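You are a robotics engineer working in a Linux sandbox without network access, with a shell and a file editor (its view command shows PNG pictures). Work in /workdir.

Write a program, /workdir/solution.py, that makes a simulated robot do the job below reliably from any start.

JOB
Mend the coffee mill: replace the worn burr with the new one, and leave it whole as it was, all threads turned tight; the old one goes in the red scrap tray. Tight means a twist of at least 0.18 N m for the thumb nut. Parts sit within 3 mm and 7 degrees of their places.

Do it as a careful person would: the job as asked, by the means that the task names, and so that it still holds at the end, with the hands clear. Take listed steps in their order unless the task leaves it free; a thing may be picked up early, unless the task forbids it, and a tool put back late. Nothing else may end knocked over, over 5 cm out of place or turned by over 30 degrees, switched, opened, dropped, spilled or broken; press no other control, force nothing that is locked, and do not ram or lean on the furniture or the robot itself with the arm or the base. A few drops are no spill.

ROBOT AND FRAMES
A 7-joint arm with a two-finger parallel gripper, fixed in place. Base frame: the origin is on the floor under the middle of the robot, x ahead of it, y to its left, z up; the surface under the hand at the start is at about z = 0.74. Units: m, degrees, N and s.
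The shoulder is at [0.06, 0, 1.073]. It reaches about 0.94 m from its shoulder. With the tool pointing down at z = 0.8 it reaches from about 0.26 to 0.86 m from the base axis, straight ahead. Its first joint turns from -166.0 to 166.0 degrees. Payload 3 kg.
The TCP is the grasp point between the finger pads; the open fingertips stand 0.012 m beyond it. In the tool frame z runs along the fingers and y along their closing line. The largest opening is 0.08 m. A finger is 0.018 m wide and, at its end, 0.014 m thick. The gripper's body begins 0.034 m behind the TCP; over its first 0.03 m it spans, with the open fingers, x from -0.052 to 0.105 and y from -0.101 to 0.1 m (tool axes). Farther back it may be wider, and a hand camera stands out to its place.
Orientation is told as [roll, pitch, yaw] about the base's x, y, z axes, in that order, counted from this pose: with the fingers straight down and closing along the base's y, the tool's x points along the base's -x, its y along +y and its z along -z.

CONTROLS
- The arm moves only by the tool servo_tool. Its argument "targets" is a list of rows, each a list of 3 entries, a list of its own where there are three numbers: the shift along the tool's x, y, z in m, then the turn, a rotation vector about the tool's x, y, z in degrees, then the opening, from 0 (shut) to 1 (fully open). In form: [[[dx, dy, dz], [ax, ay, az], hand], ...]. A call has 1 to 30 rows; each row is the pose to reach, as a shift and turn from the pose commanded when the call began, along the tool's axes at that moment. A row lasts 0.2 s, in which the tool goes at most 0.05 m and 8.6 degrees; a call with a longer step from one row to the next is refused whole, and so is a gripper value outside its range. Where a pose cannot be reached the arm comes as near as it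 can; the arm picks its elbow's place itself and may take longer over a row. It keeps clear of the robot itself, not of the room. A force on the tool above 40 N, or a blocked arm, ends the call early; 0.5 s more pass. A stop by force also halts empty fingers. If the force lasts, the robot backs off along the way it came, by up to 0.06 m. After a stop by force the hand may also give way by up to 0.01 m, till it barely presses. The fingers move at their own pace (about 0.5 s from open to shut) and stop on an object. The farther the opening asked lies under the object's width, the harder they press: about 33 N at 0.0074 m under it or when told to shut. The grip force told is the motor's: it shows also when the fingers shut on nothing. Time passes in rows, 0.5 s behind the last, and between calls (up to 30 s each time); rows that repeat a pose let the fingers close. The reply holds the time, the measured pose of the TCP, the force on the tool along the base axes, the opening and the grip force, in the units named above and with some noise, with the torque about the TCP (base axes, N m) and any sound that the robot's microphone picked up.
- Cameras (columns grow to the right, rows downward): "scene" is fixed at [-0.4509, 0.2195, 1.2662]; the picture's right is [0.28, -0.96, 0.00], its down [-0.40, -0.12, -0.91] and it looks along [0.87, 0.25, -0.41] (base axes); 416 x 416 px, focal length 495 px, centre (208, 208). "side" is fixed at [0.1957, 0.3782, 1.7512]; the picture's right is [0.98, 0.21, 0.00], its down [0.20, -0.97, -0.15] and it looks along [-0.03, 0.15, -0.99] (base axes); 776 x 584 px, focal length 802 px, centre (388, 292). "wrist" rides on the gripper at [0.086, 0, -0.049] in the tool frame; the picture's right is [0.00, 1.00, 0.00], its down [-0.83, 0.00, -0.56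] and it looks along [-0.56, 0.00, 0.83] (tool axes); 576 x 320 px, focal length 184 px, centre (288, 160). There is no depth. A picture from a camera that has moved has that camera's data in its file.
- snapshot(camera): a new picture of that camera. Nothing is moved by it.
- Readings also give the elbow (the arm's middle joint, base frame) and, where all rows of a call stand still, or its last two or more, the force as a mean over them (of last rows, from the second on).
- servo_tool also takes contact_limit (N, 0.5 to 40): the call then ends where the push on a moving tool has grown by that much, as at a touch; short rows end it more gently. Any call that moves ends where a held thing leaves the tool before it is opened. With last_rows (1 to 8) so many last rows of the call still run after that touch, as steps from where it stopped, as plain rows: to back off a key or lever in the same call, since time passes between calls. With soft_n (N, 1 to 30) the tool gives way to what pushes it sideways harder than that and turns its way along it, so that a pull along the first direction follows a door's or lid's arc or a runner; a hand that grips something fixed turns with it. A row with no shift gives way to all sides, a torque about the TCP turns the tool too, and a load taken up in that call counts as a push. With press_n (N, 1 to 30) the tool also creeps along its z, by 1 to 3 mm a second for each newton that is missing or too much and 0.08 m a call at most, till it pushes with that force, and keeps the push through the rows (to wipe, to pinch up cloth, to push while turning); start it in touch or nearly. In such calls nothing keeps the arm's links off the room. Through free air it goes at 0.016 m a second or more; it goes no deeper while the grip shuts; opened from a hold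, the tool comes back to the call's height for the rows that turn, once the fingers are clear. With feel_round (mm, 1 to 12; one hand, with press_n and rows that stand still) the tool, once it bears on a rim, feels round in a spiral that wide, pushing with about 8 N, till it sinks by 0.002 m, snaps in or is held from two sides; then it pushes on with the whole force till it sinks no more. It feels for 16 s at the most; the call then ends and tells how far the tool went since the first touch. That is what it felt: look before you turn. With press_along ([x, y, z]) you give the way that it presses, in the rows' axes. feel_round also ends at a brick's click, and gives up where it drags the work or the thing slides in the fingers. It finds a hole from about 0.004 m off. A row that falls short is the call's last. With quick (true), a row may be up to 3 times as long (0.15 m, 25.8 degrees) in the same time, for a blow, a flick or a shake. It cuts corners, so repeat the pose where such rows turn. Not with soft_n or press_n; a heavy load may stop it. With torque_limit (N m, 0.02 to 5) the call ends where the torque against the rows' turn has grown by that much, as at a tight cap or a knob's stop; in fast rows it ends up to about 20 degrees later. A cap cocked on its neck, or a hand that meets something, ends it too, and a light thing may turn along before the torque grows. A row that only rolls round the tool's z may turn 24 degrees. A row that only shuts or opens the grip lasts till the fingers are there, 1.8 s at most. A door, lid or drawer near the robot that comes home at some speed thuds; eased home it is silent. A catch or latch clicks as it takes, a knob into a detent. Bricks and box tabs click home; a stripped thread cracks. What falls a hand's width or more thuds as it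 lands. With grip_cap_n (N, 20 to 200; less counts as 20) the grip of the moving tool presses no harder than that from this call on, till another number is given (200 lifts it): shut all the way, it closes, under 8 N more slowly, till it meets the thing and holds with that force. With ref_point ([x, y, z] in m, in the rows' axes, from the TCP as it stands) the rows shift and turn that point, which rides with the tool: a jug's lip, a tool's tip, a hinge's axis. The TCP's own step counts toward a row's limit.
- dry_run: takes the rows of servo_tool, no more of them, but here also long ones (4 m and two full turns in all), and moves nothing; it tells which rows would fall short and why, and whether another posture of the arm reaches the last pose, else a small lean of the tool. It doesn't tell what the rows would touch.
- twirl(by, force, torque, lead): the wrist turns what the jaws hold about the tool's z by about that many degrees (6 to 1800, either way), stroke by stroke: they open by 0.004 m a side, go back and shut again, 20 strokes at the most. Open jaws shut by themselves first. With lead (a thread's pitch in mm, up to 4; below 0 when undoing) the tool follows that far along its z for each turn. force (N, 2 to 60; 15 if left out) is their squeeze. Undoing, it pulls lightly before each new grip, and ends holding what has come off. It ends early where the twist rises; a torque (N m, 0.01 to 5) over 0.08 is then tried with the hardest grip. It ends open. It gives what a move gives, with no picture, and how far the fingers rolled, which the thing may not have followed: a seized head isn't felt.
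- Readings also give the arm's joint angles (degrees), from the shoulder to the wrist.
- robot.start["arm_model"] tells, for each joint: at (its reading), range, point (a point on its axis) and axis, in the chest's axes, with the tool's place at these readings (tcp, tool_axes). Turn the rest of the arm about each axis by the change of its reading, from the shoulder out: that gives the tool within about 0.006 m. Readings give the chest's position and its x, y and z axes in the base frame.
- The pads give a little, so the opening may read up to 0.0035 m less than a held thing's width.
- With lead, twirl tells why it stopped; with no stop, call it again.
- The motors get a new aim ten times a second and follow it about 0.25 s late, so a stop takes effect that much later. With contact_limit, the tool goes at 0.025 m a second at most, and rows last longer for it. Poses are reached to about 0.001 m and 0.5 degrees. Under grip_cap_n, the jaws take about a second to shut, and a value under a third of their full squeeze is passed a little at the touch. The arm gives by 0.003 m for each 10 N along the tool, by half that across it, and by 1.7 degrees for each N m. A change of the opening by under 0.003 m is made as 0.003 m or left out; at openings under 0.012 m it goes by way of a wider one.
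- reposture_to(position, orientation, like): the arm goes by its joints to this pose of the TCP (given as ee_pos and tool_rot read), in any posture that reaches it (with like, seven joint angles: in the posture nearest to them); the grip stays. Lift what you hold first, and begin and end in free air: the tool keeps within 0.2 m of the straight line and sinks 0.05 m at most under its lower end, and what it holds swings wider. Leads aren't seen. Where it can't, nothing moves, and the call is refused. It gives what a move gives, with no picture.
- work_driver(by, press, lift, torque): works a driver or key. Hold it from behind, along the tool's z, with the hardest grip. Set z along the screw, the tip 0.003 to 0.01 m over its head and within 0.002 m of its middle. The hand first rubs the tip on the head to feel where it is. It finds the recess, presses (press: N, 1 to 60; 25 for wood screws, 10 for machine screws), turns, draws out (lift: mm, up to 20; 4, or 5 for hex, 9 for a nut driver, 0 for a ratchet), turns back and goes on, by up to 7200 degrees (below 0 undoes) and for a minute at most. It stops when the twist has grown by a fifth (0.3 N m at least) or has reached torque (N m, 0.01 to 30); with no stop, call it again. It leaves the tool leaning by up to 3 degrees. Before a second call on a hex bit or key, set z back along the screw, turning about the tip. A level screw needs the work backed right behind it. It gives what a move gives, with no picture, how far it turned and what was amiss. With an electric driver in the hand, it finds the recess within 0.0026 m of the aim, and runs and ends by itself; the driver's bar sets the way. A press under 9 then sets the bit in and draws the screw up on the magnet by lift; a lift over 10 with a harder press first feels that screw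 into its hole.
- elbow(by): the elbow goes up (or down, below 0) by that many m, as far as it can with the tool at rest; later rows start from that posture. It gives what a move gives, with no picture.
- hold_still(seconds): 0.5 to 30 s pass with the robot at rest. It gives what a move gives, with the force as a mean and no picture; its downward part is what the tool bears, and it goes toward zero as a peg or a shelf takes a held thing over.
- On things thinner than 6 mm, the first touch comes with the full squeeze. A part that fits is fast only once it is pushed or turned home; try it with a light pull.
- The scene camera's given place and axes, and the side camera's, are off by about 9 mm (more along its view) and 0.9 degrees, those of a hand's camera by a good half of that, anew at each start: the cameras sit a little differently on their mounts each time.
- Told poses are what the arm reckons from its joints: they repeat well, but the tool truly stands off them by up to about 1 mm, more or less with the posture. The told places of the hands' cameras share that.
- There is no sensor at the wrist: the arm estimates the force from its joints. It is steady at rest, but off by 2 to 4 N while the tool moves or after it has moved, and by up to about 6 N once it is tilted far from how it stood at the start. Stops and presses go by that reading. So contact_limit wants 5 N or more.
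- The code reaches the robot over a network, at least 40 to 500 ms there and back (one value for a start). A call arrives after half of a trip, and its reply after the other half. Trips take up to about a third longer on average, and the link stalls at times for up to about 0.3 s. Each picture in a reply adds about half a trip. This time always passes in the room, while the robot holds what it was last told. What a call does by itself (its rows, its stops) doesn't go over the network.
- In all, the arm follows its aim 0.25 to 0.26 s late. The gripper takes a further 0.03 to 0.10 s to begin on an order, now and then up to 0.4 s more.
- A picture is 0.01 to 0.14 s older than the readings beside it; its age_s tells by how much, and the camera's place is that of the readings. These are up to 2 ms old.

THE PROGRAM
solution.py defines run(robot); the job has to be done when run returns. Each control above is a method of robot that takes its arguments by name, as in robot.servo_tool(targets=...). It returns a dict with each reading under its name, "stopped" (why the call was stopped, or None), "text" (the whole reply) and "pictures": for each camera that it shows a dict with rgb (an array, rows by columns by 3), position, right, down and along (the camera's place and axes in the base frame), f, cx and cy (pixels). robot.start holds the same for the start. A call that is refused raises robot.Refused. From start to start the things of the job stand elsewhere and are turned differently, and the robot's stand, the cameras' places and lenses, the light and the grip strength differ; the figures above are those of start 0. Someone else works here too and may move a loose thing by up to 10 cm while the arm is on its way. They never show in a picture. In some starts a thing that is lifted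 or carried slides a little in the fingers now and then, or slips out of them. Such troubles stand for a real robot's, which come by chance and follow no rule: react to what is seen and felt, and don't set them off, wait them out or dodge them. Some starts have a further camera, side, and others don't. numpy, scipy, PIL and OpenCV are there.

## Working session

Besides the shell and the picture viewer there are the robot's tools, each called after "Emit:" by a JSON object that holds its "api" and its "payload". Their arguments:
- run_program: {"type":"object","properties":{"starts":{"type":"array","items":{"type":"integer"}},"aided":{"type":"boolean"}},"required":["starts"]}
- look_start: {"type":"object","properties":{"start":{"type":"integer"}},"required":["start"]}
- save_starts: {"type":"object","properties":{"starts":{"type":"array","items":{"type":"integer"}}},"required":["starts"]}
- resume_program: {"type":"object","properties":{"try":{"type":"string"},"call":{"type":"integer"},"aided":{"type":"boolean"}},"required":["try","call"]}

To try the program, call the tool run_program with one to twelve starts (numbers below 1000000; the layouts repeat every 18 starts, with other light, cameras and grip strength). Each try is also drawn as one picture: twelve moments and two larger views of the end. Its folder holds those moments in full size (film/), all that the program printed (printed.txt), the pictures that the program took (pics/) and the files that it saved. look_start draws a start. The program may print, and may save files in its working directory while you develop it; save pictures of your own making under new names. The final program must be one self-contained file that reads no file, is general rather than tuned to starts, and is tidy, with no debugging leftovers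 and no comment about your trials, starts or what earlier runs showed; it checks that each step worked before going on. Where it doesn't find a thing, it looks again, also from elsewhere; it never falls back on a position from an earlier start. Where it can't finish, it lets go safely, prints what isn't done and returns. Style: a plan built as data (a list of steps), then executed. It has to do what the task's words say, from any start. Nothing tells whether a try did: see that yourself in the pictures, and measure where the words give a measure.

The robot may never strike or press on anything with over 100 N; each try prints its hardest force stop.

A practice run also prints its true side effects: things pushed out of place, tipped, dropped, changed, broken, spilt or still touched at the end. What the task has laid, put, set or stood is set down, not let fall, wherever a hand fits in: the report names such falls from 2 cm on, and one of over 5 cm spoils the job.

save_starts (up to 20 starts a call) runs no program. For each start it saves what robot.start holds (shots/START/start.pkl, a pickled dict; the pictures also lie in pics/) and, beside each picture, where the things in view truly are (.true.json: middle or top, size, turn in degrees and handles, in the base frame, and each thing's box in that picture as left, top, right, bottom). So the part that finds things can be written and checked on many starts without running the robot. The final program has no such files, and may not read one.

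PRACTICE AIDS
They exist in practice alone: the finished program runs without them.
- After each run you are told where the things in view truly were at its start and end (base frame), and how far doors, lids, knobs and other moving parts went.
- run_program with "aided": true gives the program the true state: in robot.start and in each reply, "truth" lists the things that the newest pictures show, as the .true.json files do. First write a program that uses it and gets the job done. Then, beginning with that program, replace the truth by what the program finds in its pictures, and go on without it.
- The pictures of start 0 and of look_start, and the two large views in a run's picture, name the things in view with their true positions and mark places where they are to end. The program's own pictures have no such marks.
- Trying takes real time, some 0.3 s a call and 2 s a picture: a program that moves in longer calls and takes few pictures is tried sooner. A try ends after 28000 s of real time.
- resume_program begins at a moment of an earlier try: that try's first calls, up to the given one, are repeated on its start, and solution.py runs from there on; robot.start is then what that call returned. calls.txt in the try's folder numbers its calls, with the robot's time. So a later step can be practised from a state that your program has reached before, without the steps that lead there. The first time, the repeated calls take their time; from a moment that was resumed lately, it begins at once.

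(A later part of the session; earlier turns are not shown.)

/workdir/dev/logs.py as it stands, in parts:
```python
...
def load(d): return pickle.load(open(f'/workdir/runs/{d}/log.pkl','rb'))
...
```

Emit:
{"api": "run_program", "payload": {"starts": [141,148,149,150,151,152,153,154,155,156,157,158]}}

```text
start 141: the program ran to its end; ended at 1051 s after 433 calls; force stops 0; side effects: none; picture: runs/029_start141/film.png
truly, at the start (base frame, m): new burr middle [0.595, 0.618, 0.762], turned -123.0 degrees; mill crank middle [0.451, 0.61, 0.882], turned 15.0 degrees; thumb nut middle [0.417, 0.601, 0.89], turned -45.0 degrees; worn burr middle [0.417, 0.601, 0.844], turned -45.0 degrees; scrap top [0.45, 0.433, 0.744], turned 58.0 degrees
truly, at the end (base frame, m): new burr middle [0.417, 0.601, 0.844], turned -32.0 degrees; mill crank middle [0.451, 0.609, 0.882], turned 14.0 degrees; thumb nut middle [0.417, 0.601, 0.89], turned -82.0 degrees; worn burr middle [0.447, 0.434, 0.766], turned 13.0 degrees; scrap top [0.45, 0.433, 0.744], turned 58.0 degrees; red scrap tray middle [0.45, 0.433, 0.75], turned 58.0 degrees
The robot refused a posture of the arm.
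The crank slipped out of the fingers.
The crank slipped out of the fingers.
The crank slipped out of the fingers.
The mill has its new burr, and the worn one is in the scrap tray.

start 148: the program ran to its end; ended at 625 s after 343 calls; force stops 0; side effects: none; picture: runs/029_start148/film.png
truly, at the start (base frame, m): new burr middle [0.215, 0.482, 0.762], turned -161.0 degrees; mill crank middle [0.415, 0.504, 0.882], turned 15.0 degrees; thumb nut middle [0.382, 0.495, 0.89], turned -45.0 degrees; worn burr middle [0.382, 0.495, 0.844], turned -45.0 degrees; scrap top [0.389, 0.358, 0.744], turned 46.0 degrees
truly, at the end (base frame, m): new burr middle [0.382, 0.495, 0.844], turned -148.0 degrees; mill crank middle [0.415, 0.503, 0.882], turned 12.0 degrees; thumb nut middle [0.382, 0.495, 0.89], turned -34.0 degrees; worn burr middle [0.375, 0.339, 0.766], turned 31.0 degrees; scrap top [0.389, 0.358, 0.744], turned 46.0 degrees; red scrap tray middle [0.389, 0.358, 0.75], turned 46.0 degrees
The mill has its new burr, and the worn one is in the scrap tray.

start 149: the program ran to its end; ended at 597 s after 303 calls; force stops 0; side effects: none; picture: runs/029_start149/film.png
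truly, at the start (base frame, m): new burr middle [0.828, -0.391, 0.762], turned 147.0 degrees; mill crank middle [0.681, -0.451, 0.882], turned -75.0 degrees; thumb nut middle [0.672, -0.417, 0.89], turned -135.0 degrees; worn burr middle [0.672, -0.417, 0.844], turned -135.0 degrees; scrap top [0.512, -0.435, 0.744], turned -50.0 degrees
truly, at the end (base frame, m): new burr middle [0.672, -0.418, 0.844], turned -2.0 degrees; mill crank middle [0.681, -0.451, 0.882], turned -75.0 degrees; thumb nut middle [0.672, -0.417, 0.89], turned 88.0 degrees; worn burr middle [0.51, -0.436, 0.766], turned 130.0 degrees; scrap top [0.512, -0.435, 0.744], turned -50.0 degrees; red scrap tray middle [0.512, -0.435, 0.75], turned -50.0 degrees
The mill has its new burr, and the worn one is in the scrap tray.

start 150: the program ran to its end; ended at 587 s after 297 calls; force stops 0; side effects: none; picture: runs/029_start150/film.png
truly, at the start (base frame, m): new burr middle [0.225, 0.574, 0.762], turned 106.0 degrees; mill crank middle [0.416, 0.575, 0.882], turned 15.0 degrees; thumb nut middle [0.382, 0.566, 0.89], turned -45.0 degrees; worn burr middle [0.382, 0.566, 0.844], turned -45.0 degrees; scrap top [0.401, 0.427, 0.744], turned 54.0 degrees; red scrap tray middle [0.401, 0.427, 0.75], turned 54.0 degrees
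truly, at the end (base frame, m): new burr middle [0.381, 0.565, 0.844], turned -150.0 degrees; mill crank middle [0.415, 0.574, 0.882], turned 13.0 degrees; thumb nut middle [0.382, 0.566, 0.89], turned 77.0 degrees; worn burr middle [0.388, 0.409, 0.766], turned -80.0 degrees; scrap top [0.401, 0.427, 0.744], turned 54.0 degrees; red scrap tray middle [0.401, 0.427, 0.75], turned 54.0 degrees
The mill has its new burr, and the worn one is in the scrap tray.

start 151: the program ran to its end; ended at 31 s after 34 calls; force stops 0; side effects: none; picture: runs/029_start151/film.png
truly, at the start (base frame, m): new burr middle [0.201, 0.712, 0.762], turned 84.0 degrees; mill crank middle [0.15, 0.562, 0.882], turned -30.0 degrees; thumb nut middle [0.12, 0.58, 0.89], turned -90.0 degrees; worn burr middle [0.12, 0.58, 0.844], turned -90.0 degrees; scrap top [0.063, 0.442, 0.744], turned -36.0 degrees
truly, at the end (base frame, m): new burr middle [0.201, 0.712, 0.762], turned 84.0 degrees; mill crank middle [0.15, 0.562, 0.882], turned -30.0 degrees; thumb nut middle [0.12, 0.58, 0.89], turned -90.0 degrees; worn burr middle [0.12, 0.58, 0.844], turned -90.0 degrees; scrap top [0.063, 0.442, 0.744], turned -36.0 degrees
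The robot refused a posture of the arm.
The robot refused a posture of the arm.
The robot refused a posture of the arm.
The robot refused a posture of the arm.
The robot refused a posture of the arm.
The robot refused a posture of the arm.
Stopped, as a step has gone wrong six times. Not done: look over the mill and its table; unscrew the thumb nut; lay the thumb nut aside; lay the crank aside; stand the worn burr in the scrap tray; put the new burr on; put the crank on; put the thumb nut on; run the thumb nut down; tighten the thumb nut; check the mill; check the scrap tray.

start 152: the program ran to its end; ended at 498 s after 284 calls; force stops 0; side effects: none; picture: runs/029_start152/film.png
truly, at the start (base frame, m): new burr middle [0.369, 0.341, 0.762], turned -178.0 degrees; mill crank middle [0.451, 0.469, 0.882], turned 15.0 degrees; thumb nut middle [0.417, 0.46, 0.89], turned -45.0 degrees; worn burr middle [0.417, 0.46, 0.844], turned -45.0 degrees; scrap top [0.494, 0.303, 0.744], turned 35.0 degrees; red scrap tray middle [0.494, 0.303, 0.75], turned 35.0 degrees
truly, at the end (base frame, m): new burr middle [0.417, 0.46, 0.844], turned -89.0 degrees; mill crank middle [0.45, 0.469, 0.882], turned 15.0 degrees; thumb nut middle [0.417, 0.46, 0.89], turned -123.0 degrees; worn burr middle [0.496, 0.303, 0.766], turned -9.0 degrees; scrap top [0.494, 0.303, 0.744], turned 35.0 degrees; red scrap tray middle [0.494, 0.303, 0.75], turned 35.0 degrees
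The mill has its new burr, and the worn one is in the scrap tray.

start 153: the program ran to its end; ended at 720 s after 313 calls; force stops 0; side effects: none; picture: runs/029_start153/film.png
truly, at the start (base frame, m): new burr middle [0.398, 0.639, 0.762], turned 71.0 degrees; mill crank middle [0.486, 0.504, 0.882], turned 15.0 degrees; thumb nut middle [0.453, 0.495, 0.89], turned -45.0 degrees; worn burr middle [0.453, 0.495, 0.844], turned -45.0 degrees; scrap top [0.593, 0.382, 0.744], turned 34.0 degrees
truly, at the end (base frame, m): new burr middle [0.453, 0.495, 0.844], turned 146.0 degrees; mill crank middle [0.486, 0.504, 0.882], turned 15.0 degrees; thumb nut middle [0.453, 0.495, 0.89], turned 48.0 degrees; worn burr middle [0.593, 0.384, 0.766], turned -12.0 degrees; scrap top [0.593, 0.382, 0.744], turned 34.0 degrees; red scrap tray middle [0.593, 0.382, 0.75], turned 34.0 degrees; fermenting jar leaflet middle [0.641, 0.712, 0.873], turned 135.0 degrees
The mill has its new burr, and the worn one is in the scrap tray.

start 154: the program ran to its end; ended at 706 s after 329 calls; force stops 1, the hardest at 40 N; side effects: none; picture: runs/029_start154/film.png
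truly, at the start (base frame, m): new burr middle [0.611, 0.309, 0.762], turned -77.0 degrees; mill crank middle [0.613, 0.399, 0.882], turned -120.0 degrees; thumb nut middle [0.63, 0.43, 0.89], turned 180.0 degrees; worn burr middle [0.63, 0.43, 0.844], turned 180.0 degrees; scrap top [0.48, 0.515, 0.744], turned 91.0 degrees
truly, at the end (base frame, m): new burr middle [0.63, 0.43, 0.844], turned -77.0 degrees; mill crank middle [0.612, 0.4, 0.882], turned -121.0 degrees; thumb nut middle [0.63, 0.43, 0.89], turned -6.0 degrees; worn burr middle [0.484, 0.514, 0.766], turned -180.0 degrees; scrap top [0.48, 0.515, 0.744], turned 91.0 degrees; red scrap tray middle [0.48, 0.515, 0.75], turned 91.0 degrees
The mill has its new burr, and the worn one is in the scrap tray.

start 155: the program ran to its end; ended at 535 s after 289 calls; force stops 0; side effects: none; picture: runs/029_start155/film.png
truly, at the start (base frame, m): new burr middle [0.602, 0.192, 0.762], turned -90.0 degrees; mill crank middle [0.645, 0.292, 0.882], turned -75.0 degrees; thumb nut middle [0.636, 0.325, 0.89], turned -135.0 degrees; worn burr middle [0.636, 0.325, 0.844], turned -135.0 degrees; scrap top [0.491, 0.331, 0.744], turned -48.0 degrees; red scrap tray middle [0.491, 0.331, 0.75], turned -48.0 degrees
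truly, at the end (base frame, m): new burr middle [0.636, 0.325, 0.844], turned -21.0 degrees; mill crank middle [0.644, 0.292, 0.882], turned -76.0 degrees; thumb nut middle [0.636, 0.325, 0.89], turned 57.0 degrees; worn burr middle [0.479, 0.35, 0.766], turned 176.0 degrees; scrap top [0.491, 0.331, 0.744], turned -48.0 degrees; red scrap tray middle [0.491, 0.331, 0.75], turned -48.0 degrees
The mill has its new burr, and the worn one is in the scrap tray.

start 156: the program ran to its end; ended at 495 s after 278 calls; force stops 0; side effects: none; picture: runs/029_start156/film.png
truly, at the start (base frame, m): new burr middle [0.758, -0.088, 0.762], turned -154.0 degrees; mill crank middle [0.7, 0.012, 0.882], turned -30.0 degrees; thumb nut middle [0.67, 0.03, 0.89], turned -90.0 degrees; worn burr middle [0.67, 0.03, 0.844], turned -90.0 degrees; scrap top [0.656, -0.134, 0.744], turned -2.0 degrees
truly, at the end (base frame, m): new burr middle [0.67, 0.03, 0.844], turned 172.0 degrees; mill crank middle [0.699, 0.012, 0.882], turned -31.0 degrees; thumb nut middle [0.67, 0.03, 0.89], turned 74.0 degrees; worn burr middle [0.656, -0.133, 0.766], turned -32.0 degrees; scrap top [0.656, -0.134, 0.744], turned -2.0 degrees; red scrap tray middle [0.656, -0.134, 0.75], turned -2.0 degrees; fermenting jar leaflet middle [0.956, 0.05, 0.873], turned 90.0 degrees
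The mill has its new burr, and the worn one is in the scrap tray.

start 157: the program ran to its end; ended at 711 s after 204 calls; force stops 0; side effects: none; picture: runs/029_start157/film.png
truly, at the start (base frame, m): new burr middle [0.25, 0.575, 0.762], turned 71.0 degrees; mill crank middle [0.451, 0.61, 0.882], turned 15.0 degrees; thumb nut middle [0.417, 0.601, 0.89], turned -45.0 degrees; worn burr middle [0.417, 0.601, 0.844], turned -45.0 degrees; scrap top [0.55, 0.527, 0.744], turned 50.0 degrees
truly, at the end (base frame, m): new burr middle [0.25, 0.575, 0.762], turned 71.0 degrees; mill crank middle [0.603, 0.525, 0.752], turned -177.0 degrees; thumb nut middle [0.278, 0.702, 0.747], turned -103.0 degrees; worn burr middle [0.417, 0.601, 0.844], turned -45.0 degrees; scrap top [0.551, 0.527, 0.744], turned 50.0 degrees; red scrap tray middle [0.551, 0.527, 0.75], turned 50.0 degrees; fermenting jar leaflet middle [0.605, 0.818, 0.873], turned 135.0 degrees
The crank slipped out of the fingers.
Stopped, as the crank is nowhere to be seen. Not done: lay the crank aside; stand the worn burr in the scrap tray; put the new burr on; put the crank on; put the thumb nut on; run the thumb nut down; tighten the thumb nut; check the mill; check the scrap tray.

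start 158: the program ran to its end; ended at 1312 s after 361 calls; force stops 0; side effects: none; picture: runs/029_start158/film.png
truly, at the start (base frame, m): new burr middle [0.3, 0.525, 0.762], turned -76.0 degrees; mill crank middle [0.486, 0.575, 0.882], turned 15.0 degrees; thumb nut middle [0.453, 0.566, 0.89], turned -45.0 degrees; worn burr middle [0.453, 0.566, 0.844], turned -45.0 degrees; scrap top [0.583, 0.465, 0.744], turned -32.0 degrees
truly, at the end (base frame, m): new burr middle [0.453, 0.565, 0.844], turned -17.0 degrees; mill crank middle [0.276, 0.688, 0.764], turned 173.0 degrees; thumb nut middle [0.317, 0.678, 0.747], turned -107.0 degrees; worn burr middle [0.586, 0.465, 0.766], turned -34.0 degrees; scrap top [0.583, 0.465, 0.744], turned -32.0 degrees; tower ring middle [0.12, 0.792, 0.75], turned -45.0 degrees; tower ring middle [0.244, 0.916, 0.75], turned -45.0 degrees; amber coffee chamber middle [0.067, 0.937, 0.773], turned -45.0 degrees; drip funnel middle [0.0, 0.87, 0.748], turned -45.0 degrees; small carafe middle [0.141, 1.011, 0.776], turned -45.0 degrees
The crank slipped out of the fingers.
Stopped, as the crank is nowhere to be seen. Not done: put the crank on; put the thumb nut on; run the thumb nut down; tighten the thumb nut; check the mill; check the scrap tray.
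```

```bash
cd /workdir; cmp solution.py <(cat /tmp/src_029/*.py) && echo same; uptime; cat runs/029_start151/calls.txt | tr '\n' ';'; echo; for f in runs/029_start151/pics/*_wrist.json; do python3 -c "
import json,sys
j=json.load(open('$f')); print('$f'[-14:],j['position'],j['right'])"; done; ls -ld --time-style=full-iso runs/029_start*/printed.txt | awk '{print $7,$9}'
```

```text
same
 14:42:11 up 23:20,  0 users,  load average: 0.15, 0.10, 0.40
1 3.9 s reposture_to;2 5.9 s servo_tool;3 11.2 s servo_tool;4 15.5 s reposture_to;5 16.5 s servo_tool;6 20.5 s servo_tool;7 24.4 s servo_tool;8 28.4 s servo_tool;9 29.4 s servo_tool;10 30.5 s servo_tool;
000_wrist.json [-0.29, 0.3567, 1.1707] [-0.0014, 1.0, -0.0016]
13:37:36.804873447 runs/029_start141/printed.txt
13:23:59.420845276 runs/029_start148/printed.txt
13:22:27.324842102 runs/029_start149/printed.txt
13:21:15.000839610 runs/029_start150/printed.txt
13:05:02.324806087 runs/029_start151/printed.txt
13:20:12.608837459 runs/029_start152/printed.txt
13:23:45.684844803 runs/029_start153/printed.txt
13:26:01.700849490 runs/029_start154/printed.txt
13:20:22.760837809 runs/029_start155/printed.txt
13:19:29.540835975 runs/029_start156/printed.txt
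13:49:05.532897183 runs/029_start157/printed.txt
14:28:07.308977891 runs/029_start158/printed.txt
```

View /workdir/runs/029_start151/film.png

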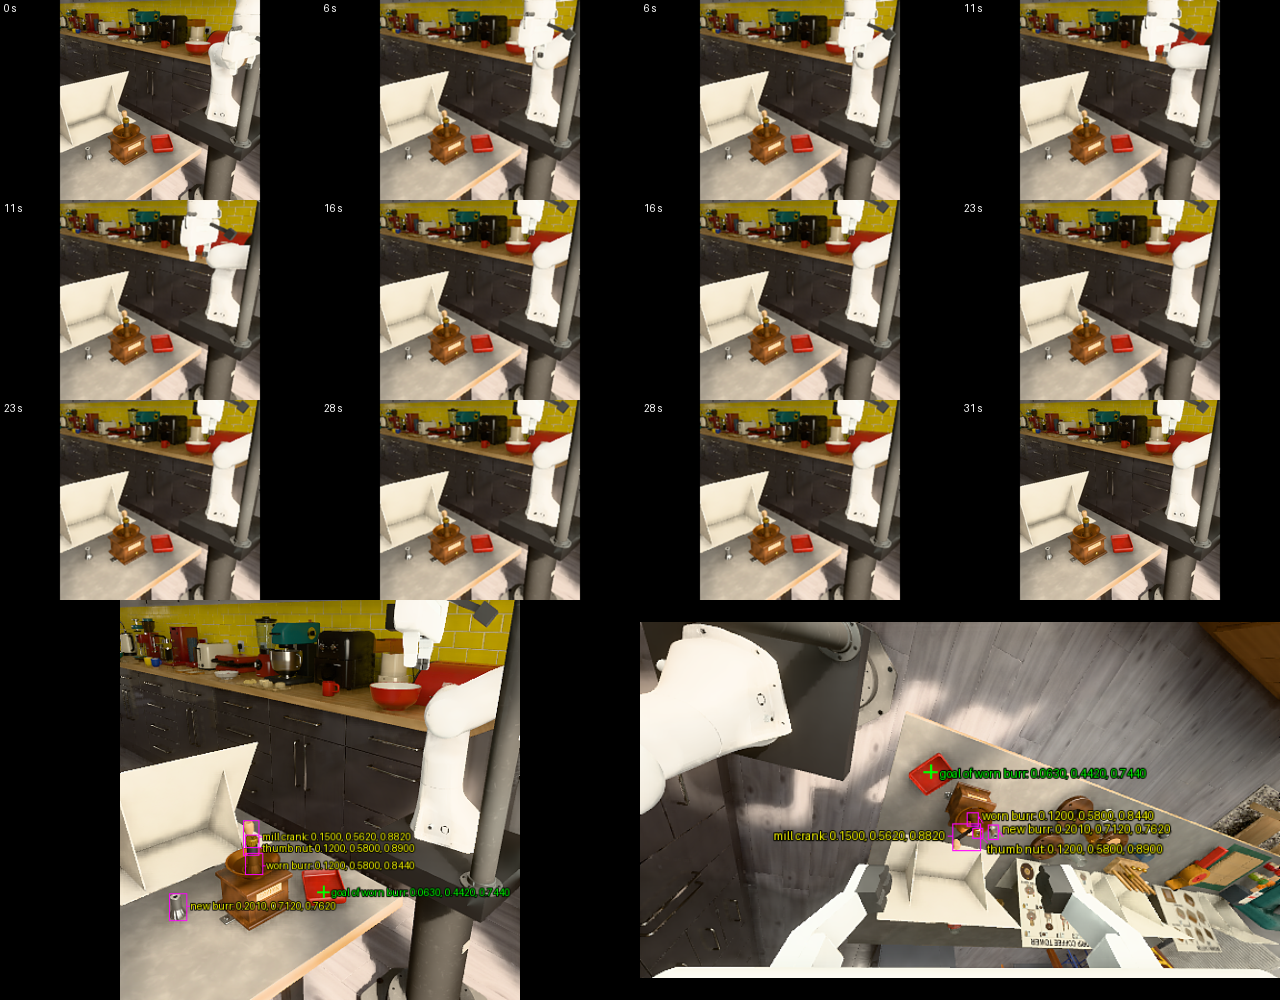

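View /workdir/runs/029_start157/film.png

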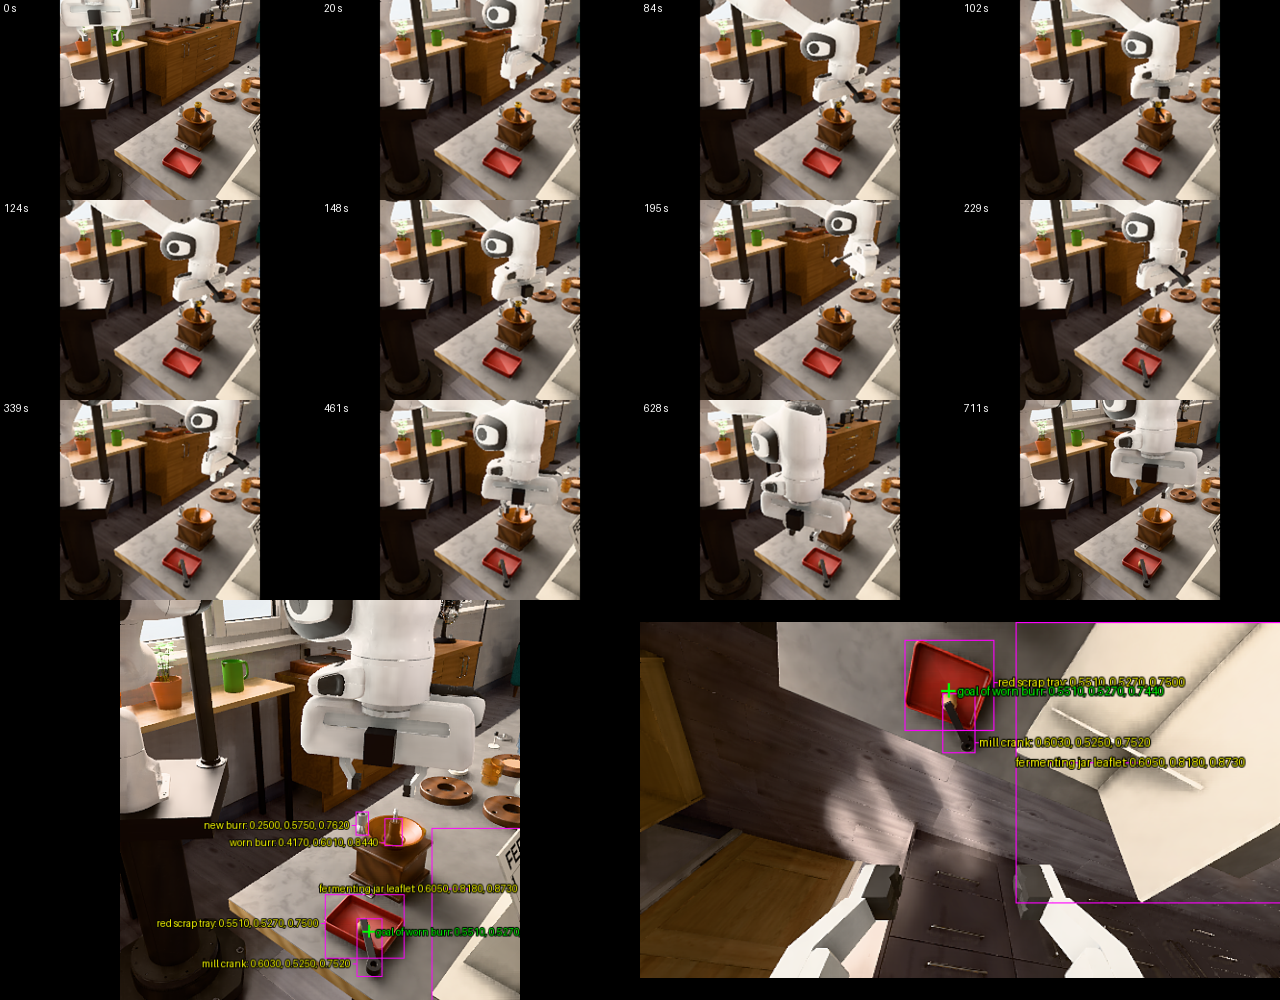

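View /workdir/runs/029_start158/film.png

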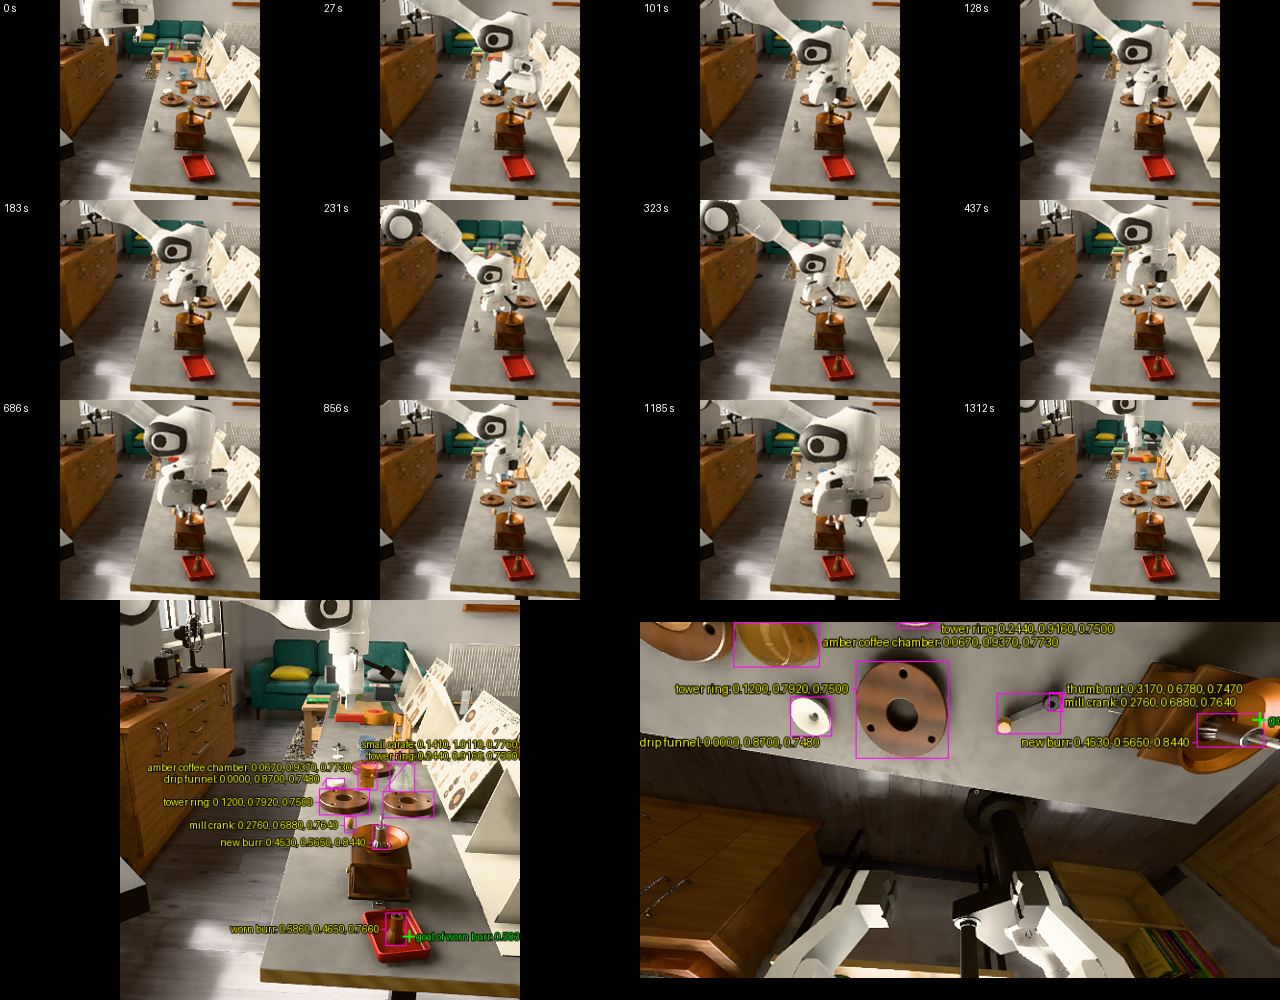

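```bash
cd /workdir; cmp solution.py runs/029_start156/solution.py && echo "solution.py is the file that was run"; grep -nE "open\(|pickle|truth|imwrite|imread" solution.py
```

```text
solution.py is the file that was run
```

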